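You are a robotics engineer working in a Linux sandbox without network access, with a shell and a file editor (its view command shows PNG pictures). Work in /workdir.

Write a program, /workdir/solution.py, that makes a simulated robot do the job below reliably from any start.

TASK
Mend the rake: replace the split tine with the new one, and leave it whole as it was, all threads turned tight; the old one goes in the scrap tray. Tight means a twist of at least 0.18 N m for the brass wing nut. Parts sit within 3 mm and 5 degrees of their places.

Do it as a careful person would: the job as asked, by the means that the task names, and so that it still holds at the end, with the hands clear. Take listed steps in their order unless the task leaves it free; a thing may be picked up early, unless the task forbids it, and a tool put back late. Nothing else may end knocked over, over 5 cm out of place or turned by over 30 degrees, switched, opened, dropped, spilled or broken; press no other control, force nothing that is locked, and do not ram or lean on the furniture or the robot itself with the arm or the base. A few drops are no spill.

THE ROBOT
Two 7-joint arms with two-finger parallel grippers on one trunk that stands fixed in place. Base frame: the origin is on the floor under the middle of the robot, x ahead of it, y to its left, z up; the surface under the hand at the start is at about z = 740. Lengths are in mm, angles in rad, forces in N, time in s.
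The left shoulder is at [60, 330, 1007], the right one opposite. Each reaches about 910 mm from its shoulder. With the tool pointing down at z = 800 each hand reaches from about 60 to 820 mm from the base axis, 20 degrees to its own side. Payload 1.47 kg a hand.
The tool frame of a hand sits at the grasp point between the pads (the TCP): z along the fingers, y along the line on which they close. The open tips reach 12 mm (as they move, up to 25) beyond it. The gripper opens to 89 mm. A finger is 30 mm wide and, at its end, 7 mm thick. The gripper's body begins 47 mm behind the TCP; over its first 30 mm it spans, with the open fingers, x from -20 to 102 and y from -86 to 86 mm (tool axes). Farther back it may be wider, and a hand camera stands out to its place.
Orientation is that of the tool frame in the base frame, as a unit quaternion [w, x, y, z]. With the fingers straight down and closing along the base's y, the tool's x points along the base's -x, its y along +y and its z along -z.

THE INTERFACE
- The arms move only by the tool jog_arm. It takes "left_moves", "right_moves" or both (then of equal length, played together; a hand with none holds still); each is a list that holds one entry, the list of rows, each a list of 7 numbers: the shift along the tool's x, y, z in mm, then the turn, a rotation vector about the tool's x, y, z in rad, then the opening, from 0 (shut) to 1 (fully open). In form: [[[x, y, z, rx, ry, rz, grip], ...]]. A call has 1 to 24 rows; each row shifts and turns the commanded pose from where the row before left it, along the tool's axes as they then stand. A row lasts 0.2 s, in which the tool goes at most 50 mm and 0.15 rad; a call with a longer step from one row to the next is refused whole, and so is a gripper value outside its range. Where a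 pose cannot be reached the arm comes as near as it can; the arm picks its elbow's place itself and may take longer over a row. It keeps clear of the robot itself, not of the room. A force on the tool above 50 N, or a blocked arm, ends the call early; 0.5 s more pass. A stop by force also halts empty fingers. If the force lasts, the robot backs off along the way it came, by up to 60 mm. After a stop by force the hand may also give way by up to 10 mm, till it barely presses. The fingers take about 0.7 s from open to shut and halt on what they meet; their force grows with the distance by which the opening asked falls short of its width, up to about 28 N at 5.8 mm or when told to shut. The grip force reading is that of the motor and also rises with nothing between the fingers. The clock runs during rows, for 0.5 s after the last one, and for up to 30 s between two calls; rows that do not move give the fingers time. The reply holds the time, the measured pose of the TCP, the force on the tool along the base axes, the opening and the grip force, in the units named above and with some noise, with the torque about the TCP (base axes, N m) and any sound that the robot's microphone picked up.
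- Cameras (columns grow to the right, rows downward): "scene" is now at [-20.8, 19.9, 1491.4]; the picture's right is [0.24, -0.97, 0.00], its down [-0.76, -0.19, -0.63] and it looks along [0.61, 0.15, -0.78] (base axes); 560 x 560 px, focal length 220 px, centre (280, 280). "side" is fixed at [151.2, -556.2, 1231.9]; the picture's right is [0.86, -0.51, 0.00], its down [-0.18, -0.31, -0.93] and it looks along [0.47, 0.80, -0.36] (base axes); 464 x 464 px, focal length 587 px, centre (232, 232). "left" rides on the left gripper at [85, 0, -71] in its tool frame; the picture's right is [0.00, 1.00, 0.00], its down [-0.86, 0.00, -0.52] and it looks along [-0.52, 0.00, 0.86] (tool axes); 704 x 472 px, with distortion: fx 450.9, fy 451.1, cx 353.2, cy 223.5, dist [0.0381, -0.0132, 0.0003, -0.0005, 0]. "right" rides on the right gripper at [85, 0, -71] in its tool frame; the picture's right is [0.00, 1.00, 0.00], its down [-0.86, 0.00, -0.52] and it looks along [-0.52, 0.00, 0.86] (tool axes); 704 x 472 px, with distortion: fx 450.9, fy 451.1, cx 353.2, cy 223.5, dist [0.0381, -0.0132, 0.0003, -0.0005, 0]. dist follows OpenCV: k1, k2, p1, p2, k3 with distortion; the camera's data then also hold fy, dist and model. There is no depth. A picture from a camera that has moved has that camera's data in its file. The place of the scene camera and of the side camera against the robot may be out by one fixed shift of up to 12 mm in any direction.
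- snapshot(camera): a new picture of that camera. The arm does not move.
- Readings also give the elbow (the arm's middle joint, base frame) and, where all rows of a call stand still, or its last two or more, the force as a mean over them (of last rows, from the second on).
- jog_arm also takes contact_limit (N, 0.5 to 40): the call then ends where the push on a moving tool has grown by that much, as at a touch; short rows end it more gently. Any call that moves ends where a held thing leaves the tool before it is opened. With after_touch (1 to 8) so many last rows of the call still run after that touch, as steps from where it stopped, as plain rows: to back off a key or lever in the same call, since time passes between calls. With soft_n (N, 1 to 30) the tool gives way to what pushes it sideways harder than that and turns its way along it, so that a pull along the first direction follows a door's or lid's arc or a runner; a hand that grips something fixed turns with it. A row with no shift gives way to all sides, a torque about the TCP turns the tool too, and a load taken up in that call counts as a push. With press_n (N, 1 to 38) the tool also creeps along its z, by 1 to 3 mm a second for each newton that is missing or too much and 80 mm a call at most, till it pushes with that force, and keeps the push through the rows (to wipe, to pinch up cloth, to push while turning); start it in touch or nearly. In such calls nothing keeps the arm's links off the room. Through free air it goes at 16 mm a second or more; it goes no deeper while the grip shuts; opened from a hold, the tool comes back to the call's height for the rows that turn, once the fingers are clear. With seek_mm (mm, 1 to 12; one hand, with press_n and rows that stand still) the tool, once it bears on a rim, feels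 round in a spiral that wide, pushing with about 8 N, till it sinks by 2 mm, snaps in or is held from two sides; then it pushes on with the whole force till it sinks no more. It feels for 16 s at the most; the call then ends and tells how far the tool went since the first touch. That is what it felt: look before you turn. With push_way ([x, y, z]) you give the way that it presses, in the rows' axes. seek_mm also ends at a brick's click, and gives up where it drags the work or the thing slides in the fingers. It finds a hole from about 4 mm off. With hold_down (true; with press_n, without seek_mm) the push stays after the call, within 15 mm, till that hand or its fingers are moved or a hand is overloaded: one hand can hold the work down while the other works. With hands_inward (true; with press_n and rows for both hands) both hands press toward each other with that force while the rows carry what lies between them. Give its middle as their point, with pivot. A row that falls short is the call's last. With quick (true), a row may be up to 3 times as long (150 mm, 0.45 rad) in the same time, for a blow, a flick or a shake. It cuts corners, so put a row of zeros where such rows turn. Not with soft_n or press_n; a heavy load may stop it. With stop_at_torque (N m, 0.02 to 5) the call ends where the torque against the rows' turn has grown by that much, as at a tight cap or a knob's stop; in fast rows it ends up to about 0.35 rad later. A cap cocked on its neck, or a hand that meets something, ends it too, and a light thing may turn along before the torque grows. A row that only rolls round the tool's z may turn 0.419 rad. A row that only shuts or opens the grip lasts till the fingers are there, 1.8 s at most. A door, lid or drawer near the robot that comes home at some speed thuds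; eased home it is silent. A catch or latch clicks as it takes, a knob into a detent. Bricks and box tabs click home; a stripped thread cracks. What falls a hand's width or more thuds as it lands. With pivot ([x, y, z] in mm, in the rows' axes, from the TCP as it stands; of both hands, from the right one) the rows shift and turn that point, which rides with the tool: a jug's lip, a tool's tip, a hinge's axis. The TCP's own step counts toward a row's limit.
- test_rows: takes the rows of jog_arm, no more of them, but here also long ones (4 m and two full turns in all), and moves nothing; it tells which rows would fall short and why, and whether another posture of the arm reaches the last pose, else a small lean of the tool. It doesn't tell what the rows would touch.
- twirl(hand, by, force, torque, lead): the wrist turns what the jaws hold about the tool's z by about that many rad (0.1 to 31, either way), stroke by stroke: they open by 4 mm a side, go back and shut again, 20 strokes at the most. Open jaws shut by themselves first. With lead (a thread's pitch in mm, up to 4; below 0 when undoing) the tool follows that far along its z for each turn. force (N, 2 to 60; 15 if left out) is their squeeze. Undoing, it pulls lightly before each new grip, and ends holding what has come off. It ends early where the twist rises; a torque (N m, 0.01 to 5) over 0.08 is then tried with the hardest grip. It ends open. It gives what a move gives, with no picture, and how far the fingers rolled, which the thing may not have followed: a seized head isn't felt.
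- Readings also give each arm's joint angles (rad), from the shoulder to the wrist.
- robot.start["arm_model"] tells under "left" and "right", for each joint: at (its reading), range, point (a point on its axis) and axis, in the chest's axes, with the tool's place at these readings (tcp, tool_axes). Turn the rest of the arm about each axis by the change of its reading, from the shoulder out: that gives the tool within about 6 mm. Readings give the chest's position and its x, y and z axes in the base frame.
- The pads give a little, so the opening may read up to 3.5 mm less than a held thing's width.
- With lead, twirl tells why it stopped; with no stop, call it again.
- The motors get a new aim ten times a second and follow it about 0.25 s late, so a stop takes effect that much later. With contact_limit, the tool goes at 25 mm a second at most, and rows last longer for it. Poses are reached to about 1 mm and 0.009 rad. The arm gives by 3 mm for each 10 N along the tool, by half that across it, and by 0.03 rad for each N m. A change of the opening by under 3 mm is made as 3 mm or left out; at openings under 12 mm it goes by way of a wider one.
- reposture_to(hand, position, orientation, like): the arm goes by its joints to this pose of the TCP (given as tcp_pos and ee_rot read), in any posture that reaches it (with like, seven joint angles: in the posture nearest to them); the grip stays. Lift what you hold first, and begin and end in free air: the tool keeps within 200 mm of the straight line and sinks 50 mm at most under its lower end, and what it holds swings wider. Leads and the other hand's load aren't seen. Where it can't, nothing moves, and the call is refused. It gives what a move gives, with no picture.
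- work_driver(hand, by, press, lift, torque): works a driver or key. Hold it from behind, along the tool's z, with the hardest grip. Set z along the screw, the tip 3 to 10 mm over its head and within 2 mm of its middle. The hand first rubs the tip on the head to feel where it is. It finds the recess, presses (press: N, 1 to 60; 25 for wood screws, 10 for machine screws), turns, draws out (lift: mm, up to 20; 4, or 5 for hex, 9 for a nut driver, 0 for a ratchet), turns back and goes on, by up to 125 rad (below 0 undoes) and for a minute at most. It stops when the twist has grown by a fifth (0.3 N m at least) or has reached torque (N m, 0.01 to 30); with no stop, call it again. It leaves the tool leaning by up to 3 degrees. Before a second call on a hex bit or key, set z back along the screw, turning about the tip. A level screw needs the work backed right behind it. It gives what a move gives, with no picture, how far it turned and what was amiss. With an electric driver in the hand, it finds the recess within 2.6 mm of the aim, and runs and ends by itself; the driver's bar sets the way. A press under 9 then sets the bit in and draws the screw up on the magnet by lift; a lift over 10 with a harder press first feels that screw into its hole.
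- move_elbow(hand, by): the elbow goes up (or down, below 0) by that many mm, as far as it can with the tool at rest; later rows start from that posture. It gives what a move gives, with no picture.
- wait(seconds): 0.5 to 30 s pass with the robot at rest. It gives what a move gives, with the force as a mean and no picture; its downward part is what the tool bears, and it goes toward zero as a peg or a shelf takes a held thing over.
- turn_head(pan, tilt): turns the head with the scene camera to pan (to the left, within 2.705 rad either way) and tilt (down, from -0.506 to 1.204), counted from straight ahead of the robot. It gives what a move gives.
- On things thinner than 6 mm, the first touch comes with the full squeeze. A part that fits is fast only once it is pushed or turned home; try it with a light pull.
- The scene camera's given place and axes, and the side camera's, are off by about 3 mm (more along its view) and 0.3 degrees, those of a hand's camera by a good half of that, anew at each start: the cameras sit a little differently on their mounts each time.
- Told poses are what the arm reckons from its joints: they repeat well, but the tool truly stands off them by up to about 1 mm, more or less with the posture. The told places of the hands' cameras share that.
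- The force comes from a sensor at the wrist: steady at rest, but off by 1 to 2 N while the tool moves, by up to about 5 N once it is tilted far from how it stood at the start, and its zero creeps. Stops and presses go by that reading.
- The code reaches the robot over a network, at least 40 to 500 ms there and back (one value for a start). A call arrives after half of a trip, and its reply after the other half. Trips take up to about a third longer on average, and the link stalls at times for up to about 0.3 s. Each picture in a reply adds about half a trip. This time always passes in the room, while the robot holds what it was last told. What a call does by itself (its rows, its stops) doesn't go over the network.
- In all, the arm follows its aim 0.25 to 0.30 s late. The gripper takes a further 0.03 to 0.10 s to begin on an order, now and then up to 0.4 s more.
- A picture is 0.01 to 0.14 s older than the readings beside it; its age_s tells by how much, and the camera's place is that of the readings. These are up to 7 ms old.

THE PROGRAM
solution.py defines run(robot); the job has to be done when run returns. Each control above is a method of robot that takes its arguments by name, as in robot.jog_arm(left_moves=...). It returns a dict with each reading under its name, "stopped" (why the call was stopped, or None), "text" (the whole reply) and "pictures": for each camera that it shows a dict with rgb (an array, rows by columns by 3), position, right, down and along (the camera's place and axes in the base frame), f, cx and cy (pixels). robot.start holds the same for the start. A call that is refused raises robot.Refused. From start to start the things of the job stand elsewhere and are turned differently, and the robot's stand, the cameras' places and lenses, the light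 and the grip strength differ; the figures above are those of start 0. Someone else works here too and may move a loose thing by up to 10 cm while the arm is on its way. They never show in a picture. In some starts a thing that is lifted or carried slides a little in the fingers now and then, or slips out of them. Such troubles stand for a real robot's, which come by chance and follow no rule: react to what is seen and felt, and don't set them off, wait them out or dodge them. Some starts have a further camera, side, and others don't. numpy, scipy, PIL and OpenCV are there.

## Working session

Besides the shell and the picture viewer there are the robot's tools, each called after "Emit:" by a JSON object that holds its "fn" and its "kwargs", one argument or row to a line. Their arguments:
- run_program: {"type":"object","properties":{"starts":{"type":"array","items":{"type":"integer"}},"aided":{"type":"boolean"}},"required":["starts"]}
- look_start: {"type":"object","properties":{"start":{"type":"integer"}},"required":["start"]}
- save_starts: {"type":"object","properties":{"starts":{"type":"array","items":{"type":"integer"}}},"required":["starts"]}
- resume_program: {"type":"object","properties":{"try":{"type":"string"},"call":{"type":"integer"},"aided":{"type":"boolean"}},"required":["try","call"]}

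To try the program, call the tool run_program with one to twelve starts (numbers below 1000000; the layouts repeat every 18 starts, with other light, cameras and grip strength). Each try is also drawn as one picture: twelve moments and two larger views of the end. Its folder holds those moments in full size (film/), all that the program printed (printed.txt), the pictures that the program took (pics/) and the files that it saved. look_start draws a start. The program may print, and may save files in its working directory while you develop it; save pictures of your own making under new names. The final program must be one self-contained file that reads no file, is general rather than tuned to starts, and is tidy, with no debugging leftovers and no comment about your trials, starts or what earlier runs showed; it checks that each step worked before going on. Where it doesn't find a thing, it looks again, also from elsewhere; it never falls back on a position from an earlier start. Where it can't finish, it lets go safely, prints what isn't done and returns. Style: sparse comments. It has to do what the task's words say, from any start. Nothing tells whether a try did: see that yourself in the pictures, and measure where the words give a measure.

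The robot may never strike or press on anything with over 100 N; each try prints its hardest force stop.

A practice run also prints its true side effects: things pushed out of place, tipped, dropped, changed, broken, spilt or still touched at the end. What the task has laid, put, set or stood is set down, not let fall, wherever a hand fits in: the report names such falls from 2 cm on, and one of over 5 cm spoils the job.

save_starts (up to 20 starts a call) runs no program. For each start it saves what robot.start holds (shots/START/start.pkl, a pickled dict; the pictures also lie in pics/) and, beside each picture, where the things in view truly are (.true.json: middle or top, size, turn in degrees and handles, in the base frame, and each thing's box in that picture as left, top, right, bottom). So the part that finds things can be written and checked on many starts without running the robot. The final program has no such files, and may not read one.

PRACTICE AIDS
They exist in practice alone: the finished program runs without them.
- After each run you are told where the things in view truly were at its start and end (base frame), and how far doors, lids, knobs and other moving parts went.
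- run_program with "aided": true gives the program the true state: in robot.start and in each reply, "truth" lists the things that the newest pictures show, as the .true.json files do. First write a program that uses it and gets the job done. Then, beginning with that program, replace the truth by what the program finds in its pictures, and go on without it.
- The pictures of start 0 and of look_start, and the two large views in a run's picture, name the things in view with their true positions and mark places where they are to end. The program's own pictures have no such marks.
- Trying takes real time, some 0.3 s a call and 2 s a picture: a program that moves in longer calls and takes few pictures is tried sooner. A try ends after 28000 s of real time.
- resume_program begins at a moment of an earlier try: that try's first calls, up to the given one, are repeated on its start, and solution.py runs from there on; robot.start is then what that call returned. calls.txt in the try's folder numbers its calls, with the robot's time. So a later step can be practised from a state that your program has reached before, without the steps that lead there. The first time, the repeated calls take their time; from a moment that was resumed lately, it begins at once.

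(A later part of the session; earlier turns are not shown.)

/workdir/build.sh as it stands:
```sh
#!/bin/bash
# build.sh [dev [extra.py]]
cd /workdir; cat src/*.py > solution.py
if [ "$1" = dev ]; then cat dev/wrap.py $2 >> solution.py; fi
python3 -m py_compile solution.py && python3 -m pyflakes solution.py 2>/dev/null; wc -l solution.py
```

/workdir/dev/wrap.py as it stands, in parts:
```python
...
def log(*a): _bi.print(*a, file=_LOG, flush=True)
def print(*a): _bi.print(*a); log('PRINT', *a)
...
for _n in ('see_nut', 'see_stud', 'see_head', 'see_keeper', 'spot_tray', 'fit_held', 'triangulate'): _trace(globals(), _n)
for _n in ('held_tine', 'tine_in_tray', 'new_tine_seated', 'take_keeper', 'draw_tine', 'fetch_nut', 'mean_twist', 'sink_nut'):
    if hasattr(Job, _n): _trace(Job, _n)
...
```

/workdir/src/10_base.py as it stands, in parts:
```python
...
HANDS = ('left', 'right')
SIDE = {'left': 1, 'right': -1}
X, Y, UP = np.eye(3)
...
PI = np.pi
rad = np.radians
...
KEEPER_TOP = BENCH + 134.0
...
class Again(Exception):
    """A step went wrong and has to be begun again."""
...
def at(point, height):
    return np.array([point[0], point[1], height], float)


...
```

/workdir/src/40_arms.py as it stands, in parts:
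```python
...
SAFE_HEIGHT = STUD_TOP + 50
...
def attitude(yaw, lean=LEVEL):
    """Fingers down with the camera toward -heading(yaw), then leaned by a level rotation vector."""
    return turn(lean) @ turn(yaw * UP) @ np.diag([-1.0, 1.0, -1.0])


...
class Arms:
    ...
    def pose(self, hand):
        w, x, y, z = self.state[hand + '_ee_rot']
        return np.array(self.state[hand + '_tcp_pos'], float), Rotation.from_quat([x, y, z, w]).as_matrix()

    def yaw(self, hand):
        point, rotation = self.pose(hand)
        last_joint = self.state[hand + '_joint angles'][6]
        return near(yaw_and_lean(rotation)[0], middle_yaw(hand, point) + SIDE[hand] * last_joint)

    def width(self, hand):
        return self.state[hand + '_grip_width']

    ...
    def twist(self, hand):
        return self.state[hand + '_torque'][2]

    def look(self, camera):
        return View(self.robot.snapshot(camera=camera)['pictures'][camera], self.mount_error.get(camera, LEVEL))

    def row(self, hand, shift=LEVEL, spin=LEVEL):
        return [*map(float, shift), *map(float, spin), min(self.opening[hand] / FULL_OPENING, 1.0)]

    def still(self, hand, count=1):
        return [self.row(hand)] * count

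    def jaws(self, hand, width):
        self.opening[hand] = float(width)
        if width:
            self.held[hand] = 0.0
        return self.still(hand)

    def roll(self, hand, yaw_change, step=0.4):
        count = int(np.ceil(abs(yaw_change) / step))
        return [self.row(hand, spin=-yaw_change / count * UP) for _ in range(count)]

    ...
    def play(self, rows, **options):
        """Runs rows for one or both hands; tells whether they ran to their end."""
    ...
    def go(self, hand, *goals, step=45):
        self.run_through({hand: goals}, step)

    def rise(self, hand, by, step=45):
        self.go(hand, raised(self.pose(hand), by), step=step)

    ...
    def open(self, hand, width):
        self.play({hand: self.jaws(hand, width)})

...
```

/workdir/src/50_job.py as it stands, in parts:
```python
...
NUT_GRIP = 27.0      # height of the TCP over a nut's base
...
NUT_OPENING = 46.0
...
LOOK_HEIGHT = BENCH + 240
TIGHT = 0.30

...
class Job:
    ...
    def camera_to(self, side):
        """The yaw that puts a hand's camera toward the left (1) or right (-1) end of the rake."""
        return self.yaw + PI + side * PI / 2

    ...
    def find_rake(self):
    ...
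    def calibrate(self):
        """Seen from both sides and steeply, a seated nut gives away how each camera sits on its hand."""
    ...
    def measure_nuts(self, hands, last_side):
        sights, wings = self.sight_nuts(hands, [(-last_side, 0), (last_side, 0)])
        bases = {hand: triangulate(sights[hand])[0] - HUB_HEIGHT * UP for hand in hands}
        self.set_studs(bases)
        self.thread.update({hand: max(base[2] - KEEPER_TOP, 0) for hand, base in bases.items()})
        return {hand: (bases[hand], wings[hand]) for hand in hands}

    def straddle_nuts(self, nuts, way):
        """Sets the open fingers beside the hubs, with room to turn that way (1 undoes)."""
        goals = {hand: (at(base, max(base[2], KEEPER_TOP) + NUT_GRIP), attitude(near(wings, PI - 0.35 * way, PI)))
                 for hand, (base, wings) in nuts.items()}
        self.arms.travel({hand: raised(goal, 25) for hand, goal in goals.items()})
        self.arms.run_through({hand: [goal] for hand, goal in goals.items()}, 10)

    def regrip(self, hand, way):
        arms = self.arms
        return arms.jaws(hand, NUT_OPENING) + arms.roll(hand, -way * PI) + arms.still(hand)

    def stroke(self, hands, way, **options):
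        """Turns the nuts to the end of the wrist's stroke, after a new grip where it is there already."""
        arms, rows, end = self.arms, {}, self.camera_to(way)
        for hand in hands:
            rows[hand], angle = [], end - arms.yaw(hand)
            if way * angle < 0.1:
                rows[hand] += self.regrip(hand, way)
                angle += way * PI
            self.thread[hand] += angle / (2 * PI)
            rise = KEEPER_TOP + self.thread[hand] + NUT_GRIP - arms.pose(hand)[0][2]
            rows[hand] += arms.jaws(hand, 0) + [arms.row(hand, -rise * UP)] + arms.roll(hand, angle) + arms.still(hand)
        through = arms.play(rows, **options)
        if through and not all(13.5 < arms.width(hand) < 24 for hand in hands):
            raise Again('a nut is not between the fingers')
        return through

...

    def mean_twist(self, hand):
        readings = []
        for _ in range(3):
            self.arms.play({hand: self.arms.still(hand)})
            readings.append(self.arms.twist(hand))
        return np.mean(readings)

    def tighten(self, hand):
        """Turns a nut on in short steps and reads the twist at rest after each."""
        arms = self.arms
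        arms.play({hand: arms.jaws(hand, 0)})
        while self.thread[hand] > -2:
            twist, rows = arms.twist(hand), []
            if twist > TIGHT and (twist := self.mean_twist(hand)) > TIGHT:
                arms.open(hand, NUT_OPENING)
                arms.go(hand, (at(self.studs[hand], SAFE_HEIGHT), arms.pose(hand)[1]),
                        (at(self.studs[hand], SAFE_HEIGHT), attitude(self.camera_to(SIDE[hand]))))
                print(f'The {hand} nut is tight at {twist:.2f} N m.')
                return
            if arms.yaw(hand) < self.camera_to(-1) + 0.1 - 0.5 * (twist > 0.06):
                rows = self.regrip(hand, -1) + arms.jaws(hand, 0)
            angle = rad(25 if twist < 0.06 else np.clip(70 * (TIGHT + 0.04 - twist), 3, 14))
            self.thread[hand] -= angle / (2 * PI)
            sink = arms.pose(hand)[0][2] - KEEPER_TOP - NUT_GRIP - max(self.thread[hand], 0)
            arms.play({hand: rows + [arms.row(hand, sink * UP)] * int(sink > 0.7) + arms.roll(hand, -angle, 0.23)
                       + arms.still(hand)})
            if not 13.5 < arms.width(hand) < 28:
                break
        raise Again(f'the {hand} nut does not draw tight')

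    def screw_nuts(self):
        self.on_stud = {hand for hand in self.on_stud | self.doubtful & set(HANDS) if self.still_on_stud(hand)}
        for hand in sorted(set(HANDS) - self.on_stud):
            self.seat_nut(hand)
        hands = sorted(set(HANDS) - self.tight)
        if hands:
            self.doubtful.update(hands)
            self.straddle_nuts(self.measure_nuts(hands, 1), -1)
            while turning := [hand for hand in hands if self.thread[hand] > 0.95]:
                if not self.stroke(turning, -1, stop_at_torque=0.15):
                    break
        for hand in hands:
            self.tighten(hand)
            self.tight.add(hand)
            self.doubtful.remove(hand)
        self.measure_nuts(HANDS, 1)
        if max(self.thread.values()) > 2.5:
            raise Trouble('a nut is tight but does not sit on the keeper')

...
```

```bash
cd /workdir; f(){ sed 's/  */ /g; s/\[ /[/g; s/, / /g; s/; the commanded.*//; s/_main\.//; s/screw_nuts\.//; s/ x=\[[^]]*\]//; s/ l=\[[^]]*\]//; s/the force on the tool changed by as much as was asked/touch/' | cut -c1-120; }; grep -E "feel|sink|>>|triang|tighten|mean_twist ->|fit_held|see_stud" runs/010_start200/log.txt | grep -v "mean_twist t=" | f; grep stroke runs/010_start200/log.txt | tail -4 | f
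```

```text
67 fetch_nut.reach_for.feel t=160.5 l p=[520.2 142.9 767.0] y=67.7 F=[-0.1 0.0 0.0] T=0.0 w=34.0
 fit_held -> (<[-0.81 -0.07 27.19] z=[-0.004 -0.003 -1.0]> 0.730)
 see_stud -> [669.2 41.15 886. ]
72 seat_nut.feel t=171.3 l p=[669.7 42.1 907.2] y=269.8 F=[-0.4 0.1 0.5] T=0.02 w=16.7
 >> stopped in row 7 (left hand): touch
 sink_nut -> True
80 fetch_nut.reach_for.feel t=184.4 r p=[520.0 -286.5 767.0] y=85.8 F=[-0.1 -0.1 0.1] T=0.01 w=33.7
 fit_held -> (<[-1.05 -0.56 26.79] z=[0.024 0.003 -1.0]> 0.844)
 see_stud -> [669.08 -181.78 886. ]
85 seat_nut.feel t=194.8 r p=[669.9 -181.1 908.7] y=270.1 F=[0.0 0.5 -2.2] T=-0.02 w=16.7
 >> stopped in row 6 (right hand): touch
86 seat_nut.sink_nut t=200.6 r p=[668.6 -181.7 906.6] y=270.8 F=[1.4 0.2 -0.3] T=0.02 w=16.7
 >> the right tool went since the first touch: [-1.9 -0.2 0.0] | stopped in row 2 (right hand): it sank and bears again 
 sink_nut -> True
 triangulate -> ([669.46 41.24 892.3 ] [0. 0. 0.])
 triangulate -> ([669.04 -181.92 892.63] [0. 0. 0.])
108 tighten t=278.6 l p=[669.4 41.1 902.2] y=89.8 F=[-0.8 -0.1 3.0] T=-0.02 w=16.7
109 tighten t=283.2 l p=[669.1 41.1 901.2] y=244.8 F=[-0.6 0.3 0.2] T=-0.03 w=16.7
110 tighten t=284.4 l p=[668.9 41.3 901.2] y=219.6 F=[-1.0 0.5 0.4] T=-0.03 w=16.7
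111 tighten t=285.6 l p=[669.1 41.5 901.1] y=194.9 F=[-1.3 0.9 0.1] T=-0.03 w=16.4
112 tighten t=286.8 l p=[669.0 41.6 901.0] y=169.9 F=[-0.9 0.4 0.2] T=-0.02 w=16.4
113 tighten t=288.0 l p=[669.1 41.8 900.9] y=144.8 F=[-1.3 2.4 0.6] T=-0.03 w=16.4
114 tighten t=289.2 l p=[669.6 41.7 901.4] y=119.9 F=[-1.2 2.4 0.6] T=0.03 w=16.4
115 tighten t=290.4 l p=[669.8 41.7 901.4] y=94.6 F=[-1.2 2.4 0.5] T=0.03 w=16.4
116 tighten t=294.8 l p=[668.9 40.9 900.9] y=249.8 F=[-1.2 0.2 0.3] T=-0.02 w=16.4
117 tighten t=296.0 l p=[668.7 41.1 900.9] y=224.9 F=[-1.0 0.6 0.2] T=-0.03 w=16.4
118 tighten t=297.2 l p=[669.1 41.3 900.8] y=199.6 F=[0.3 0.0 0.2] T=-0.02 w=16.4
119 tighten t=298.4 l p=[669.0 41.4 900.8] y=174.6 F=[-0.7 0.2 0.1] T=-0.02 w=16.4
120 tighten t=299.6 l p=[669.2 41.7 900.8] y=149.6 F=[-1.4 2.3 0.4] T=-0.01 w=16.4
121 tighten t=300.9 l p=[669.5 41.8 900.7] y=125.0 F=[-1.1 2.6 0.0] T=0.02 w=16.4
122 tighten t=302.1 l p=[669.4 41.9 900.7] y=100.0 F=[0.2 2.4 0.3] T=0.02 w=16.4
123 tighten t=304.1 l p=[669.0 40.9 900.8] y=75.0 F=[-2.1 -1.6 0.6] T=-0.02 w=15.7
124 tighten t=309.4 l p=[669.6 41.9 900.8] y=230.2 F=[0.2 1.3 0.4] T=0.0 w=15.7
125 tighten t=310.6 l p=[669.9 41.8 900.8] y=205.3 F=[-0.4 2.7 0.8] T=0.28 w=15.7
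126 tighten t=311.6 l p=[669.7 41.8 900.8] y=201.3 F=[1.3 1.6 0.2] T=0.28 w=15.7
127 tighten t=312.6 l p=[670.0 41.8 900.8] y=197.0 F=[1.8 1.3 0.0] T=0.43 w=16.0
 mean_twist -> 0.230
131 tighten t=316.0 l p=[669.9 41.8 901.0] y=189.4 F=[0.6 2.8 0.7] T=0.5 w=16.0
 mean_twist -> 0.303
135 tighten.open t=319.7 l p=[669.0 40.9 900.5] y=188.9 F=[-0.2 -0.2 -0.1] T=0.0 w=46.1
136 tighten.go t=322.1 l p=[669.9 41.0 936.4] y=269.8 F=[-0.1 -0.3 0.2] T=0.0 w=46.1
137 tighten t=322.9 r p=[669.2 -182.2 902.4] y=89.6 F=[3.1 -1.6 -0.2] T=0.0 w=15.7
138 tighten t=327.6 r p=[669.2 -181.8 902.4] y=245.3 F=[0.8 0.0 1.6] T=0.06 w=15.7
139 tighten t=329.1 r p=[669.0 -181.7 902.3] y=230.9 F=[3.0 0.2 1.7] T=0.07 w=15.7
140 tighten t=330.5 r p=[669.0 -181.7 902.2] y=216.8 F=[2.8 0.0 3.2] T=0.08 w=15.7
141 tighten t=331.9 r p=[669.0 -181.7 902.2] y=203.2 F=[1.7 0.0 4.7] T=0.08 w=15.7
142 tighten t=333.3 r p=[669.0 -181.6 902.1] y=189.1 F=[0.5 -0.4 6.5] T=0.1 w=15.7
143 tighten t=334.7 r p=[669.0 -181.6 902.1] y=175.2 F=[0.8 0.0 6.5] T=0.11 w=15.7
144 tighten t=336.1 r p=[669.1 -181.5 902.0] y=161.0 F=[-0.8 -0.9 7.8] T=0.09 w=15.7
145 tighten t=337.5 r p=[669.0 -181.5 901.9] y=147.3 F=[-1.0 -0.1 9.5] T=0.12 w=15.7
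146 tighten t=338.7 r p=[669.2 -181.4 901.9] y=133.2 F=[-0.9 -0.4 9.2] T=0.14 w=15.7
147 tighten t=339.9 r p=[669.3 -181.2 901.7] y=119.3 F=[-1.1 0.0 9.5] T=0.17 w=15.7
148 tighten t=340.9 r p=[669.3 -181.2 901.7] y=107.5 F=[-0.9 -0.1 9.3] T=0.16 w=15.7
149 tighten t=341.9 r p=[669.4 -181.2 901.7] y=94.9 F=[-1.3 0.5 9.6] T=0.15 w=15.7
150 tighten t=343.1 r p=[669.3 -181.2 901.6] y=81.4 F=[0.6 0.5 8.4] T=0.18 w=15.7
151 tighten t=344.1 r p=[669.5 -181.2 901.6] y=70.5 F=[-0.6 0.0 7.8] T=0.18 w=15.7
152 tighten t=345.2 r p=[669.5 -181.2 901.5] y=59.2 F=[-0.1 0.4 8.2] T=0.2 w=15.7
153 tighten t=350.6 r p=[669.3 -182.1 898.9] y=230.8 F=[-0.3 -2.3 5.1] T=0.89 w=16.7
 mean_twist -> 0.900
157 tighten.open t=354.4 r p=[669.2 -182.1 898.7] y=230.6 F=[-0.4 0.3 -0.2] T=0.0 w=46.1
158 tighten.go t=357.4 r p=[667.9 -181.5 933.1] y=88.4 F=[-0.2 0.0 -0.2] T=0.0 w=46.1
 triangulate -> ([670.47 41.15 886.23] [0. 0. 0.])
 triangulate -> ([669.16 -181.64 886.51] [0. 0. 0.])
105 stroke t=265.7 r p=[669.2 -182.0 901.0] y=90.2 F=[3.0 -0.8 0.0] T=0.03 w=16.7
106 stroke t=271.5 l p=[669.4 41.2 902.2] y=89.7 F=[-1.3 0.1 2.8] T=0.0 w=16.7
106 stroke t=271.5 r p=[669.2 -181.0 901.9] y=90.0 F=[3.8 1.7 -2.7] T=0.03 w=15.7
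107 stroke t=277.7 r p=[669.2 -183.0 902.4] y=89.9 F=[3.2 -1.7 -0.1] T=0.02 w=15.7
```

```bash
cd /workdir && cat > dev/e3.py <<'E'
def _nut(job, h):
    ts = [t for t in job.arms.state.get('truth', []) if t['name'] == 'brass wing nut']
    return min(ts, key=lambda t: abs(t['centre'][1] - job.studs[h][1]))['yaw']
def _main(job):
    arms = job.arms
    job.find_rake(); job.calibrate(); job.straddle_nuts(job.measure_nuts(HANDS, -1), 1); arms.look('scene')
    def note(label, hs=HANDS):
        log('X', label, ' | '.join(f"{h[0]} tool {np.degrees(arms.yaw(h)):.1f} nut {_nut(job, h)} T {arms.twist(h)} w {arms.width(h)}" for h in hs), (arms.state['stopped'] or '')[:30])
    arms.play({h: arms.jaws(h, 0) for h in HANDS}); note('grip')
    for k in range(9):
        arms.play({h: arms.roll(h, rad(10), 0.09) for h in HANDS}); note('undo')
    arms.play({h: arms.roll(h, rad(60)) for h in HANDS}); note('undo')
    h = 'right'
    arms.play({h: arms.roll(h, -rad(60))}); note('back', [h])
    for k in range(14):
        arms.play({h: arms.roll(h, -rad(10), 0.09)}); note('step', [h])
        if arms.twist(h) > 0.1: arms.play({h: arms.still(h)}); note('   rest', [h])
        if arms.width(h) > 18 or arms.yaw(h) < job.camera_to(-1) - 0.8: break
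    arms.open(h, 46); arms.rise(h, 40); arms.go(h, (arms.pose(h)[0], attitude(job.camera_to(-1)))); note('done', [h])
    h = 'left'
    for limit in (0.1, 0.18, 0.25, 0.35, 0.45, 0.55):
        arms.play({h: arms.roll(h, -max(arms.yaw(h) - job.camera_to(-1) + 0.8, 0.1), 0.07)}, stop_at_torque=limit); note(f'limit {limit}', [h])
        arms.open(h, 30); arms.play({h: arms.jaws(h, 0)}); note('   regrip', [h])
    arms.open(h, 46); arms.rise(h, 40)
E
./build.sh dev dev/e3.py
```

```text
1453 solution.py
```

Emit:
{"fn": "run_program", "kwargs": {
  "starts": [0,5],
  "aided": true
}}

```text
start 0: the program ran to its end; ended at 126 s after 79 calls; force stops 0; side effects: none; picture: runs/011_start0/film.png
truly, at the start (base frame, mm): tine middle [570.0, 164.0, 812.0], turned -90.0 degrees; tine middle [570.0, 136.0, 812.0], turned -90.0 degrees; tine middle [570.0, 108.0, 812.0], turned -90.0 degrees; tine middle [570.0, 80.0, 812.0], turned -90.0 degrees; tine middle [570.0, -170.0, 798.0], turned -90.0 degrees; tine middle [570.0, 24.0, 812.0], turned -90.0 degrees; tine middle [570.0, -4.0, 812.0], turned -90.0 degrees; keeper strip middle [570.0, 80.0, 868.0], turned -90.0 degrees; brass wing nut middle [570.0, 192.0, 884.0], turned -90.0 degrees; brass wing nut middle [570.0, -32.0, 884.0], turned -90.0 degrees; split tine middle [570.0, 52.0, 812.0], turned -90.0 degrees; rake scrap top [664.0, 287.0, 744.0], turned -64.0 degrees; olive rake middle [684.0, 80.0, 853.0], turned -90.0 degrees; scrap tray middle [664.0, 287.0, 752.0], turned -64.0 degrees
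truly, at the end (base frame, mm): tine middle [570.0, 164.0, 812.0], turned -90.0 degrees; tine middle [570.0, 136.0, 812.0], turned -90.0 degrees; tine middle [570.0, 108.0, 812.0], turned -90.0 degrees; tine middle [570.0, 80.0, 812.0], turned -90.0 degrees; tine middle [570.0, -170.0, 798.0], turned -90.0 degrees; tine middle [570.0, 24.0, 812.0], turned -90.0 degrees; tine middle [570.0, -4.0, 812.0], turned -90.0 degrees; keeper strip middle [571.0, 80.0, 868.0], turned -91.0 degrees; brass wing nut middle [571.0, 192.0, 885.0], turned -79.0 degrees; brass wing nut middle [571.0, -32.0, 884.0], turned -112.0 degrees; split tine middle [570.0, 52.0, 812.0], turned -90.0 degrees; rake scrap top [664.0, 287.0, 744.0], turned -64.0 degrees; olive rake middle [685.0, 80.0, 853.0], turned -90.0 degrees; scrap tray middle [664.0, 287.0, 752.0], turned -64.0 degrees; leaflet middle [969.0, 309.0, 873.0], turned -80.0 degrees
time 126.1 calls 79

start 5: the program ran to its end; ended at 98 s after 80 calls; force stops 0; side effects: none; picture: runs/011_start5/film.png
truly, at the start (base frame, mm): tine middle [670.0, 114.0, 812.0], turned -90.0 degrees; tine middle [670.0, 86.0, 812.0], turned -90.0 degrees; tine middle [670.0, 58.0, 812.0], turned -90.0 degrees; tine middle [670.0, 30.0, 812.0], turned -90.0 degrees; tine middle [670.0, -220.0, 798.0], turned -90.0 degrees; tine middle [670.0, -26.0, 812.0], turned -90.0 degrees; tine middle [670.0, -54.0, 812.0], turned -90.0 degrees; keeper strip middle [670.0, 30.0, 868.0], turned -90.0 degrees; brass wing nut middle [670.0, 142.0, 884.0], turned -90.0 degrees; brass wing nut middle [670.0, -82.0, 884.0], turned -90.0 degrees; split tine middle [670.0, 2.0, 812.0], turned -90.0 degrees; rake scrap top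 [726.0, 307.0, 744.0], turned -100.0 degrees
truly, at the end (base frame, mm): tine middle [670.0, 114.0, 812.0], turned -90.0 degrees; tine middle [670.0, 86.0, 812.0], turned -90.0 degrees; tine middle [670.0, 58.0, 812.0], turned -90.0 degrees; tine middle [670.0, 30.0, 812.0], turned -90.0 degrees; tine middle [670.0, -220.0, 798.0], turned -90.0 degrees; tine middle [670.0, -26.0, 812.0], turned -90.0 degrees; tine middle [670.0, -54.0, 812.0], turned -90.0 degrees; keeper strip middle [671.0, 30.0, 868.0], turned -91.0 degrees; brass wing nut middle [671.0, 142.0, 885.0], turned -78.0 degrees; brass wing nut middle [671.0, -82.0, 884.0], turned -114.0 degrees; split tine middle [670.0, 2.0, 812.0], turned -90.0 degrees; rake scrap top [726.0, 307.0, 744.0], turned -100.0 degrees; olive rake middle [785.0, 30.0, 853.0], turned -90.0 degrees; scrap tray middle [726.0, 307.0, 752.0], turned -100.0 degrees; leaflet middle [1057.0, 282.0, 873.0], turned -96.0 degrees
time 98.0 calls 80
```

```bash
cd /workdir; for d in runs/011_start*; do echo $d; grep -E "^X" $d/log.txt | cut -c3-; grep -ih "crack\|sound" $d/log.txt; done
```

```text
runs/011_start0
grip l tool 89.8 nut -90.0 T 0.01 w 16.8 | r tool 89.7 nut -90.0 T 0.0 w 16.8 
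undo l tool 100.1 nut -88.0 T -0.05 w 16.4 | r tool 99.7 nut -80.0 T -0.05 w 16.8 
undo l tool 110.0 nut -88.0 T 0.09 w 15.9 | r tool 109.8 nut -70.0 T -0.02 w 16.8 
undo l tool 119.7 nut -81.0 T -0.05 w 15.6 | r tool 119.7 nut -61.0 T -0.06 w 16.8 
undo l tool 129.7 nut -71.0 T -0.02 w 15.6 | r tool 129.7 nut -51.0 T -0.02 w 16.8 
undo l tool 140.0 nut -61.0 T -0.01 w 15.6 | r tool 139.8 nut -40.0 T -0.02 w 16.8 
undo l tool 149.9 nut -51.0 T -0.04 w 15.6 | r tool 150.0 nut -30.0 T -0.03 w 16.8 
undo l tool 159.8 nut -41.0 T -0.02 w 15.6 | r tool 160.0 nut -20.0 T -0.02 w 16.8 
undo l tool 169.9 nut -31.0 T 0.0 w 15.6 | r tool 169.8 nut -11.0 T -0.03 w 16.8 
undo l tool 179.8 nut -21.0 T -0.01 w 15.6 | r tool 179.7 nut -1.0 T -0.02 w 16.8 
undo l tool 240.3 nut 39.0 T 0.01 w 15.6 | r tool 240.3 nut 60.0 T -0.02 w 16.8 
back r tool 179.8 nut -1.0 T 0.03 w 16.8 
step r tool 170.2 nut -10.0 T 0.03 w 16.8 
step r tool 160.1 nut -20.0 T 0.06 w 16.8 
step r tool 149.7 nut -28.0 T 0.07 w 16.8 
step r tool 139.9 nut -28.0 T 0.0 w 16.4 
step r tool 130.1 nut -30.0 T 0.1 w 15.6 
step r tool 120.4 nut -39.0 T 0.18 w 15.6 
   rest r tool 120.1 nut -39.0 T 0.09 w 15.6 
step r tool 110.5 nut -48.0 T 0.25 w 15.6 
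   rest r tool 110.3 nut -48.0 T 0.13 w 15.6 
step r tool 100.6 nut -58.0 T 0.33 w 15.9 
   rest r tool 100.2 nut -58.0 T 0.24 w 15.9 
step r tool 90.6 nut -67.0 T 0.46 w 15.9 
   rest r tool 90.3 nut -68.0 T 0.37 w 15.9 
step r tool 81.0 nut -76.0 T 0.65 w 16.4 
   rest r tool 80.6 nut -77.0 T 0.5 w 15.9 
step r tool 71.4 nut -86.0 T 0.71 w 16.4 
   rest r tool 70.8 nut -86.0 T 0.56 w 16.4 
step r tool 61.5 nut -95.0 T 0.89 w 16.4 
   rest r tool 61.0 nut -96.0 T 0.7 w 16.4 
step r tool 51.6 nut -105.0 T 0.96 w 16.8 
   rest r tool 51.2 nut -106.0 T 0.73 w 16.4 
step r tool 41.4 nut -112.0 T 0.88 w 18.4 
   rest r tool 41.3 nut -112.0 T 0.86 w 18.0 
done r tool 89.8 nut -113.0 T 0.0 w 46.4 
limit 0.1 l tool 239.1 nut 39.0 T -0.06 w 15.6 stopped in row 2 (left hand): 
   regrip l tool 239.6 nut 39.0 T 0.03 w 15.6 
limit 0.18 l tool 237.5 nut 38.0 T 0.02 w 15.9 stopped in row 3 (left hand): 
   regrip l tool 237.6 nut 38.0 T 0.03 w 15.9 
limit 0.25 l tool 194.6 nut 35.0 T -0.15 w 15.6 stopped in row 13 (left hand):
   regrip l tool 195.2 nut 35.0 T -0.01 w 15.6 
limit 0.35 l tool 188.3 nut 29.0 T -0.13 w 15.6 stopped in row 3 (left hand): 
   regrip l tool 189.1 nut 30.0 T 0.0 w 15.6 
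limit 0.45 l tool 134.8 nut -25.0 T -0.2 w 15.6 stopped in row 16 (left hand):
   regrip l tool 134.9 nut -25.0 T -0.04 w 15.6 
limit 0.55 l tool 80.9 nut -79.0 T -0.14 w 15.6 stopped in row 16 (left hand):
   regrip l tool 81.6 nut -79.0 T -0.06 w 15.6 
runs/011_start5
grip l tool 90.2 nut -90.0 T -0.03 w 16.8 | r tool 90.0 nut -90.0 T 0.0 w 16.8 
undo l tool 100.0 nut -88.0 T -0.05 w 16.4 | r tool 100.0 nut -81.0 T -0.05 w 16.8 
undo l tool 110.0 nut -88.0 T 0.05 w 16.0 | r tool 110.0 nut -71.0 T -0.03 w 16.8 
undo l tool 119.9 nut -80.0 T -0.05 w 15.6 | r tool 119.7 nut -62.0 T -0.03 w 16.8 
undo l tool 130.1 nut -70.0 T -0.01 w 15.6 | r tool 129.9 nut -51.0 T -0.01 w 16.8 
undo l tool 140.1 nut -60.0 T -0.01 w 15.6 | r tool 139.9 nut -42.0 T -0.02 w 16.8 
undo l tool 150.1 nut -50.0 T -0.01 w 15.6 | r tool 150.1 nut -32.0 T 0.01 w 16.8 
undo l tool 160.2 nut -40.0 T 0.01 w 15.6 | r tool 160.2 nut -22.0 T -0.03 w 16.8 
undo l tool 170.0 nut -30.0 T 0.01 w 15.6 | r tool 169.8 nut -12.0 T 0.02 w 16.8 
undo l tool 180.1 nut -20.0 T -0.01 w 15.6 | r tool 180.0 nut -2.0 T 0.02 w 16.8 
undo l tool 240.0 nut 40.0 T -0.02 w 15.6 | r tool 240.1 nut 58.0 T 0.04 w 16.8 
back r tool 180.0 nut -2.0 T 0.03 w 16.8 
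step r tool 170.1 nut -12.0 T 0.01 w 16.8 
step r tool 160.1 nut -22.0 T 0.07 w 16.8 
step r tool 150.1 nut -30.0 T 0.07 w 16.8 
step r tool 139.9 nut -30.0 T 0.03 w 16.4 
step r tool 129.9 nut -30.0 T 0.02 w 15.6 
step r tool 120.4 nut -39.0 T 0.22 w 15.6 
   rest r tool 120.2 nut -39.0 T 0.11 w 15.6 
step r tool 110.4 nut -48.0 T 0.23 w 15.6 
   rest r tool 110.4 nut -48.0 T 0.16 w 15.6 
step r tool 100.7 nut -57.0 T 0.3 w 16.0 
   rest r tool 100.6 nut -57.0 T 0.22 w 16.0 
step r tool 91.0 nut -67.0 T 0.43 w 16.0 
   rest r tool 90.6 nut -67.0 T 0.4 w 16.0 
step r tool 81.0 nut -76.0 T 0.6 w 16.4 
   rest r tool 80.7 nut -77.0 T 0.41 w 16.0 
step r tool 71.4 nut -86.0 T 0.79 w 16.4 
   rest r tool 71.0 nut -86.0 T 0.66 w 16.4 
step r tool 61.6 nut -95.0 T 0.83 w 16.4 
   rest r tool 61.3 nut -96.0 T 0.66 w 16.4 
step r tool 52.0 nut -105.0 T 0.97 w 16.8 
   rest r tool 51.6 nut -105.0 T 0.78 w 16.8 
step r tool 42.3 nut -114.0 T 1.22 w 17.2 
   rest r tool 41.7 nut -114.0 T 0.92 w 16.8 
done r tool 89.6 nut -115.0 T 0.01 w 45.6 
limit 0.1 l tool 239.3 nut 39.0 T -0.04 w 15.6 stopped in row 2 (left hand): 
   regrip l tool 239.5 nut 39.0 T 0.0 w 15.6 
limit 0.18 l tool 238.6 nut 39.0 T -0.02 w 15.6 stopped in row 2 (left hand): 
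   regrip l tool 238.6 nut 39.0 T 0.02 w 15.6 
limit 0.25 l tool 236.2 nut 38.0 T 0.06 w 16.0 stopped in row 3 (left hand): 
   regrip l tool 236.3 nut 38.0 T 0.05 w 16.0 
limit 0.35 l tool 165.7 nut 6.0 T -0.17 w 15.6 stopped in row 20 (left hand):
   regrip l tool 166.2 nut 6.0 T -0.04 w 15.6 
limit 0.45 l tool 142.6 nut -17.0 T -0.17 w 15.6 stopped in row 8 (left hand): 
   regrip l tool 143.0 nut -17.0 T -0.03 w 15.6 
limit 0.55 l tool 82.6 nut -78.0 T -0.2 w 15.6 stopped in row 17 (left hand):
   regrip l tool 83.1 nut -78.0 T -0.03 w 16.0 
```

```bash
cd /workdir && cat > dev/ed.py <<'E'
class F:
    def __init__(s,p): s.p='/workdir/src/'+p; s.s=open(s.p).read()
    def rep(s,a,b):
        assert s.s.count(a)==1,(a,s.s.count(a)); s.s=s.s.replace(a,b)
    def sub(s,a,b,new):
        i=s.s.index(a); j=s.s.index(b,i); s.s=s.s[:i]+new+s.s[j:]
    def save(s): open(s.p,'w').write(s.s)
E
python3 - <<'E'
exec(open('/workdir/dev/ed.py').read())
f=F('50_job.py')
f.rep('TIGHT = 0.30','TIGHT = 0.45         # N m, well above the 0.18 asked for')
f.rep('''            rise = KEEPER_TOP + self.thread[hand] + NUT_GRIP - arms.pose(hand)[0][2]
            rows[hand] += arms.jaws(hand, 0) + [arms.row(hand, -rise * UP)] + arms.roll(hand, angle) + arms.still(hand)
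''','''            rows[hand] += arms.jaws(hand, 0) + [arms.row(hand, -angle / (2 * PI) * UP)] + arms.roll(hand, angle)
            rows[hand] += arms.still(hand)
''')
f.sub('    def mean_twist(','    def screw_nuts(','''    def tighten(self, hand):
        """Turns a nut on in short steps and reads the twist after each."""
        arms, twist = self.arms, 0.0
        while twist < TIGHT:
            rows = []
            if arms.yaw(hand) < self.camera_to(-1) + 0.1 - 0.5 * (twist > 0.15):
                rows = self.regrip(hand, -1)
            if arms.opening[hand]:
                rows += arms.jaws(hand, 0)
            angle = rad(np.clip(85 * (TIGHT + 0.06 - twist), 5, 30))
            self.thread[hand] -= angle / (2 * PI)
            arms.play({hand: rows + arms.roll(hand, -angle, 0.18)})
            twist = arms.twist(hand)
            if self.thread[hand] < -2 or not 13.5 < arms.width(hand) < 28:
                raise Again(f'the {hand} nut does not draw tight')
        print(f'The {hand} nut is tight at {twist:.2f} N m.')
        arms.open(hand, NUT_OPENING)
        above = at(self.studs[hand], SAFE_HEIGHT)
        arms.go(hand, (above, arms.pose(hand)[1]), (above, attitude(self.camera_to(SIDE[hand]))))

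''')
f.rep("stop_at_torque=0.15)","stop_at_torque=0.4)")
f.save()
E
sed -i "s/, 'mean_twist'//" dev/wrap.py; ./build.sh dev
```

```text
1419 solution.py
```

Emit:
{"fn": "run_program", "kwargs": {
  "starts": [301,305,312,319,327,334,340,347]
}}

```text
start 301: the program ran to its end; ended at 476 s after 200 calls; force stops 0; side effects: none; picture: runs/012_start301/film.png
truly, at the start (base frame, mm): tine middle [620.0, 64.0, 812.0], turned -90.0 degrees; tine middle [620.0, 36.0, 812.0], turned -90.0 degrees; tine middle [620.0, 8.0, 812.0], turned -90.0 degrees; tine middle [620.0, -20.0, 812.0], turned -90.0 degrees; tine middle [620.0, -270.0, 798.0], turned -90.0 degrees; tine middle [620.0, -76.0, 812.0], turned -90.0 degrees; tine middle [620.0, -104.0, 812.0], turned -90.0 degrees; keeper strip middle [620.0, -20.0, 868.0], turned -90.0 degrees; brass wing nut middle [620.0, 92.0, 884.0], turned -90.0 degrees; brass wing nut middle [620.0, -132.0, 884.0], turned -90.0 degrees; split tine middle [620.0, -48.0, 812.0], turned -90.0 degrees; rake scrap top [606.0, 299.0, 744.0], turned -70.0 degrees; olive rake middle [734.0, -20.0, 853.0], turned -90.0 degrees
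truly, at the end (base frame, mm): tine middle [620.0, 64.0, 812.0], turned -91.0 degrees; tine middle [620.0, 36.0, 812.0], turned -90.0 degrees; tine middle [620.0, 8.0, 812.0], turned -90.0 degrees; tine middle [620.0, -20.0, 812.0], turned -90.0 degrees; tine middle [620.0, -48.0, 812.0], turned -86.0 degrees; tine middle [619.0, -77.0, 812.0], turned -90.0 degrees; tine middle [619.0, -104.0, 812.0], turned -91.0 degrees; keeper strip middle [620.0, -20.0, 868.0], turned -90.0 degrees; brass wing nut middle [621.0, 92.0, 884.0], turned -157.0 degrees; brass wing nut middle [619.0, -132.0, 884.0], turned -122.0 degrees; split tine middle [607.0, 296.0, 750.0], turned 34.0 degrees; rake scrap top [606.0, 299.0, 744.0], turned -70.0 degrees; scrap tray middle [606.0, 299.0, 752.0], turned -70.0 degrees
The left nut is tight at 0.56 N m.
The right nut is tight at 0.91 N m.
The rake is mended.
time 475.9 calls 200

start 305: the program ran to its end; ended at 474 s after 212 calls; force stops 0; side effects: none; picture: runs/012_start305/film.png
truly, at the start (base frame, mm): tine middle [570.0, -36.0, 812.0], turned -90.0 degrees; tine middle [570.0, -64.0, 812.0], turned -90.0 degrees; tine middle [570.0, -92.0, 812.0], turned -90.0 degrees; tine middle [570.0, -120.0, 812.0], turned -90.0 degrees; tine middle [570.0, -370.0, 798.0], turned -90.0 degrees; tine middle [570.0, -176.0, 812.0], turned -90.0 degrees; tine middle [570.0, -204.0, 812.0], turned -90.0 degrees; keeper strip middle [570.0, -120.0, 868.0], turned -90.0 degrees; brass wing nut middle [570.0, -8.0, 884.0], turned -90.0 degrees; brass wing nut middle [570.0, -232.0, 884.0], turned -90.0 degrees; split tine middle [570.0, -148.0, 812.0], turned -90.0 degrees; rake scrap top [641.0, 172.0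, 744.0], turned -62.0 degrees; olive rake middle [684.0, -120.0, 853.0], turned -90.0 degrees
truly, at the end (base frame, mm): tine middle [571.0, -36.0, 812.0], turned -90.0 degrees; tine middle [570.0, -64.0, 812.0], turned -90.0 degrees; tine middle [570.0, -92.0, 812.0], turned -90.0 degrees; tine middle [570.0, -120.0, 812.0], turned -90.0 degrees; tine middle [570.0, -147.0, 812.0], turned -91.0 degrees; tine middle [570.0, -176.0, 812.0], turned -91.0 degrees; tine middle [569.0, -204.0, 812.0], turned -90.0 degrees; keeper strip middle [570.0, -119.0, 868.0], turned -90.0 degrees; brass wing nut middle [571.0, -7.0, 884.0], turned -153.0 degrees; brass wing nut middle [569.0, -231.0, 884.0], turned -123.0 degrees; split tine middle [640.0, 177.0, 750.0], turned -117.0 degrees; rake scrap top [641.0, 172.0, 744.0], turned -62.0 degrees; olive rake middle [684.0, -120.0, 853.0], turned -90.0 degrees; scrap tray middle [641.0, 172.0, 752.0], turned -62.0 degrees
The left nut is tight at 0.50 N m.
The right nut is tight at 0.55 N m.
The rake is mended.
time 474.2 calls 212

start 312: the program ran to its end; ended at 511 s after 212 calls; force stops 0; side effects: none; picture: runs/012_start312/film.png
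truly, at the start (base frame, mm): tine middle [620.0, 114.0, 812.0], turned -90.0 degrees; tine middle [620.0, 86.0, 812.0], turned -90.0 degrees; tine middle [620.0, 58.0, 812.0], turned -90.0 degrees; tine middle [620.0, 30.0, 812.0], turned -90.0 degrees; tine middle [620.0, -220.0, 798.0], turned -90.0 degrees; tine middle [620.0, -26.0, 812.0], turned -90.0 degrees; tine middle [620.0, -54.0, 812.0], turned -90.0 degrees; keeper strip middle [620.0, 30.0, 868.0], turned -90.0 degrees; brass wing nut middle [620.0, 142.0, 884.0], turned -90.0 degrees; brass wing nut middle [620.0, -82.0, 884.0], turned -90.0 degrees; split tine middle [620.0, 2.0, 812.0], turned -90.0 degrees; rake scrap top [717.0, 344.0, 744.0], turned -74.0 degrees; olive rake middle [734.0, 30.0, 853.0], turned -90.0 degrees
truly, at the end (base frame, mm): tine middle [621.0, 114.0, 812.0], turned -91.0 degrees; tine middle [620.0, 86.0, 812.0], turned -91.0 degrees; tine middle [620.0, 58.0, 812.0], turned -91.0 degrees; tine middle [620.0, 30.0, 812.0], turned -91.0 degrees; tine middle [620.0, 2.0, 812.0], turned -91.0 degrees; tine middle [620.0, -26.0, 812.0], turned -91.0 degrees; tine middle [620.0, -54.0, 812.0], turned -91.0 degrees; keeper strip middle [620.0, 29.0, 868.0], turned -90.0 degrees; brass wing nut middle [621.0, 142.0, 884.0], turned -154.0 degrees; brass wing nut middle [620.0, -82.0, 884.0], turned -123.0 degrees; split tine middle [715.0, 345.0, 750.0], turned 8.0 degrees; rake scrap top [717.0, 344.0, 744.0], turned -74.0 degrees; scrap tray middle [717.0, 344.0, 752.0], turned -74.0 degrees
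Trying again: a part slipped out of the left hand.
The left nut is tight at 0.60 N m.
The right nut is tight at 0.63 N m.
The rake is mended.
time 510.4 calls 212

start 319: the program ran to its end; ended at 512 s after 203 calls; force stops 0; side effects: none; picture: runs/012_start319/film.png
truly, at the start (base frame, mm): tine middle [620.0, 64.0, 812.0], turned -90.0 degrees; tine middle [620.0, 36.0, 812.0], turned -90.0 degrees; tine middle [620.0, 8.0, 812.0], turned -90.0 degrees; tine middle [620.0, -20.0, 812.0], turned -90.0 degrees; tine middle [620.0, -270.0, 798.0], turned -90.0 degrees; tine middle [620.0, -76.0, 812.0], turned -90.0 degrees; tine middle [620.0, -104.0, 812.0], turned -90.0 degrees; keeper strip middle [620.0, -20.0, 868.0], turned -90.0 degrees; brass wing nut middle [620.0, 92.0, 884.0], turned -90.0 degrees; brass wing nut middle [620.0, -132.0, 884.0], turned -90.0 degrees; split tine middle [620.0, -48.0, 812.0], turned -90.0 degrees; rake scrap top [606.0, 299.0, 744.0], turned -70.0 degrees; olive rake middle [734.0, -20.0, 853.0], turned -90.0 degrees
truly, at the end (base frame, mm): tine middle [620.0, 8.0, 812.0], turned -90.0 degrees; tine middle [620.0, -20.0, 812.0], turned -90.0 degrees; tine middle [619.0, -47.0, 812.0], turned -93.0 degrees; tine middle [620.0, -75.0, 812.0], turned -90.0 degrees; tine middle [620.0, -103.0, 812.0], turned -90.0 degrees; keeper strip middle [621.0, -20.0, 868.0], turned -90.0 degrees; brass wing nut middle [621.0, 93.0, 884.0], turned -157.0 degrees; brass wing nut middle [619.0, -131.0, 884.0], turned -128.0 degrees; split tine middle [607.0, 295.0, 750.0], turned -174.0 degrees; rake scrap top [606.0, 299.0, 744.0], turned -70.0 degrees; scrap tray middle [606.0, 299.0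, 752.0], turned -70.0 degrees
The left nut is tight at 0.49 N m.
The right nut is tight at 0.93 N m.
The rake is mended.
time 511.8 calls 203

start 327: the program ran to its end; ended at 454 s after 178 calls; force stops 0; side effects: none; picture: runs/012_start327/film.png
truly, at the start (base frame, mm): tine middle [570.0, 64.0, 812.0], turned -90.0 degrees; tine middle [570.0, 36.0, 812.0], turned -90.0 degrees; tine middle [570.0, 8.0, 812.0], turned -90.0 degrees; tine middle [570.0, -20.0, 812.0], turned -90.0 degrees; tine middle [570.0, -270.0, 798.0], turned -90.0 degrees; tine middle [570.0, -76.0, 812.0], turned -90.0 degrees; tine middle [570.0, -104.0, 812.0], turned -90.0 degrees; keeper strip middle [570.0, -20.0, 868.0], turned -90.0 degrees; brass wing nut middle [570.0, 92.0, 884.0], turned -90.0 degrees; brass wing nut middle [570.0, -132.0, 884.0], turned -90.0 degrees; split tine middle [570.0, -48.0, 812.0], turned -90.0 degrees; rake scrap top [609.0, 276.0, 744.0], turned -71.0 degrees; scrap tray middle [609.0, 276.0, 752.0], turned -71.0 degrees; olive rake middle [684.0, -20.0, 853.0], turned -90.0 degrees
truly, at the end (base frame, mm): tine middle [570.0, 64.0, 812.0], turned -90.0 degrees; tine middle [570.0, 36.0, 812.0], turned -90.0 degrees; tine middle [570.0, 8.0, 812.0], turned -90.0 degrees; tine middle [571.0, -20.0, 812.0], turned -90.0 degrees; tine middle [571.0, -48.0, 812.0], turned -90.0 degrees; tine middle [571.0, -76.0, 812.0], turned -90.0 degrees; tine middle [571.0, -104.0, 812.0], turned -90.0 degrees; keeper strip middle [571.0, -20.0, 868.0], turned -90.0 degrees; brass wing nut middle [473.0, 78.0, 748.0], turned 65.0 degrees; brass wing nut middle [420.0, -234.0, 750.0], turned 90.0 degrees; split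 tine middle [611.0, 270.0, 750.0], turned -175.0 degrees; rake scrap top [609.0, 276.0, 744.0], turned -71.0 degrees; scrap tray middle [609.0, 276.0, 752.0], turned -71.0 degrees; olive rake middle [684.0, -19.0, 853.0], turned -90.0 degrees
Trying again: a part slipped out of the left hand.
Trying again: the nut is no longer where it was.
Trying again: the nut is no longer where it was.
Trying again: the nut is no longer where it was.
Trying again: the nut is no longer where it was.
Trying again: the nut is no longer where it was.
Stopped: a step failed again and again. Not done: screw the nuts tight.
time 453.8 calls 178

start 334: the program ran to its end; ended at 477 s after 216 calls; force stops 0; side effects: none; picture: runs/012_start334/film.png
truly, at the start (base frame, mm): tine middle [620.0, 64.0, 812.0], turned -90.0 degrees; tine middle [620.0, 36.0, 812.0], turned -90.0 degrees; tine middle [620.0, 8.0, 812.0], turned -90.0 degrees; tine middle [620.0, -20.0, 812.0], turned -90.0 degrees; tine middle [620.0, -270.0, 798.0], turned -90.0 degrees; tine middle [620.0, -76.0, 812.0], turned -90.0 degrees; tine middle [620.0, -104.0, 812.0], turned -90.0 degrees; keeper strip middle [620.0, -20.0, 868.0], turned -90.0 degrees; brass wing nut middle [620.0, 92.0, 884.0], turned -90.0 degrees; brass wing nut middle [620.0, -132.0, 884.0], turned -90.0 degrees; split tine middle [620.0, -48.0, 812.0], turned -90.0 degrees; rake scrap top [645.0, 274.0, 744.0], turned -98.0 degrees; olive rake middle [734.0, -20.0, 853.0], turned -90.0 degrees
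truly, at the end (base frame, mm): tine middle [620.0, 64.0, 812.0], turned -90.0 degrees; tine middle [620.0, 36.0, 812.0], turned -90.0 degrees; tine middle [620.0, 8.0, 812.0], turned -90.0 degrees; tine middle [620.0, -20.0, 812.0], turned -90.0 degrees; tine middle [620.0, -47.0, 812.0], turned -86.0 degrees; tine middle [620.0, -76.0, 812.0], turned -89.0 degrees; tine middle [620.0, -104.0, 812.0], turned -89.0 degrees; keeper strip middle [621.0, -20.0, 868.0], turned -90.0 degrees; brass wing nut middle [621.0, 92.0, 884.0], turned -149.0 degrees; brass wing nut middle [619.0, -132.0, 884.0], turned -124.0 degrees; split tine middle [644.0, 267.0, 750.0], turned 103.0 degrees; rake scrap top [645.0, 274.0, 744.0], turned -98.0 degrees; scrap tray middle [645.0, 274.0, 752.0], turned -98.0 degrees
Trying again: the nut is no longer where it was.
The left nut is tight at 0.51 N m.
The right nut is tight at 0.54 N m.
The rake is mended.
time 476.5 calls 216

start 340: the program ran to its end; ended at 477 s after 217 calls; force stops 0; side effects: none; picture: runs/012_start340/film.png
truly, at the start (base frame, mm): tine middle [670.0, 114.0, 812.0], turned -90.0 degrees; tine middle [670.0, 86.0, 812.0], turned -90.0 degrees; tine middle [670.0, 58.0, 812.0], turned -90.0 degrees; tine middle [670.0, 30.0, 812.0], turned -90.0 degrees; tine middle [670.0, -220.0, 798.0], turned -90.0 degrees; tine middle [670.0, -26.0, 812.0], turned -90.0 degrees; tine middle [670.0, -54.0, 812.0], turned -90.0 degrees; keeper strip middle [670.0, 30.0, 868.0], turned -90.0 degrees; brass wing nut middle [670.0, 142.0, 884.0], turned -90.0 degrees; brass wing nut middle [670.0, -82.0, 884.0], turned -90.0 degrees; split tine middle [670.0, 2.0, 812.0], turned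 -90.0 degrees; rake scrap top [597.0, 318.0, 744.0], turned -117.0 degrees; scrap tray middle [597.0, 318.0, 752.0], turned -117.0 degrees; olive rake middle [784.0, 30.0, 853.0], turned -90.0 degrees
truly, at the end (base frame, mm): tine middle [670.0, 59.0, 812.0], turned -90.0 degrees; tine middle [670.0, 31.0, 812.0], turned -90.0 degrees; tine middle [670.0, 3.0, 812.0], turned -91.0 degrees; tine middle [669.0, -25.0, 812.0], turned -90.0 degrees; tine middle [669.0, -53.0, 812.0], turned -91.0 degrees; keeper strip middle [670.0, 31.0, 868.0], turned -90.0 degrees; brass wing nut middle [671.0, 143.0, 884.0], turned -154.0 degrees; brass wing nut middle [669.0, -81.0, 884.0], turned -130.0 degrees; split tine middle [599.0, 323.0, 750.0], turned -45.0 degrees; rake scrap top [597.0, 318.0, 744.0], turned -117.0 degrees; scrap tray middle [597.0, 318.0, 752.0], turned -117.0 degrees
The left nut is tight at 0.56 N m.
The right nut is tight at 0.87 N m.
The rake is mended.
time 477.2 calls 217

start 347: the program ran to its end; ended at 592 s after 274 calls; force stops 0; side effects: none; picture: runs/012_start347/film.png
truly, at the start (base frame, mm): tine middle [670.0, 114.0, 812.0], turned -90.0 degrees; tine middle [670.0, 86.0, 812.0], turned -90.0 degrees; tine middle [670.0, 58.0, 812.0], turned -90.0 degrees; tine middle [670.0, 30.0, 812.0], turned -90.0 degrees; tine middle [670.0, -220.0, 798.0], turned -90.0 degrees; tine middle [670.0, -26.0, 812.0], turned -90.0 degrees; tine middle [670.0, -54.0, 812.0], turned -90.0 degrees; keeper strip middle [670.0, 30.0, 868.0], turned -90.0 degrees; brass wing nut middle [670.0, 142.0, 884.0], turned -90.0 degrees; brass wing nut middle [670.0, -82.0, 884.0], turned -90.0 degrees; split tine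 middle [670.0, 2.0, 812.0], turned -90.0 degrees; rake scrap top [726.0, 307.0, 744.0], turned -100.0 degrees
truly, at the end (base frame, mm): tine middle [670.0, 113.0, 812.0], turned -90.0 degrees; tine middle [670.0, 85.0, 812.0], turned -90.0 degrees; tine middle [670.0, 57.0, 812.0], turned -90.0 degrees; tine middle [670.0, 29.0, 812.0], turned -90.0 degrees; tine middle [670.0, 2.0, 812.0], turned -90.0 degrees; tine middle [670.0, -27.0, 812.0], turned -90.0 degrees; tine middle [670.0, -55.0, 812.0], turned -90.0 degrees; keeper strip middle [670.0, 30.0, 868.0], turned -90.0 degrees; brass wing nut middle [671.0, 141.0, 884.0], turned -145.0 degrees; brass wing nut middle [670.0, -83.0, 884.0], turned -125.0 degrees; split tine middle [726.0, 304.0, 750.0], turned 151.0 degrees; rake scrap top [726.0, 307.0, 744.0], turned -100.0 degrees; scrap tray middle [726.0, 307.0, 752.0], turned -100.0 degrees
Trying again: the right nut is not to be seen on its stud.
Trying again: the left nut does not draw tight.
The left nut is tight at 0.56 N m.
The right nut is tight at 0.96 N m.
The rake is mended.
time 591.6 calls 274
```

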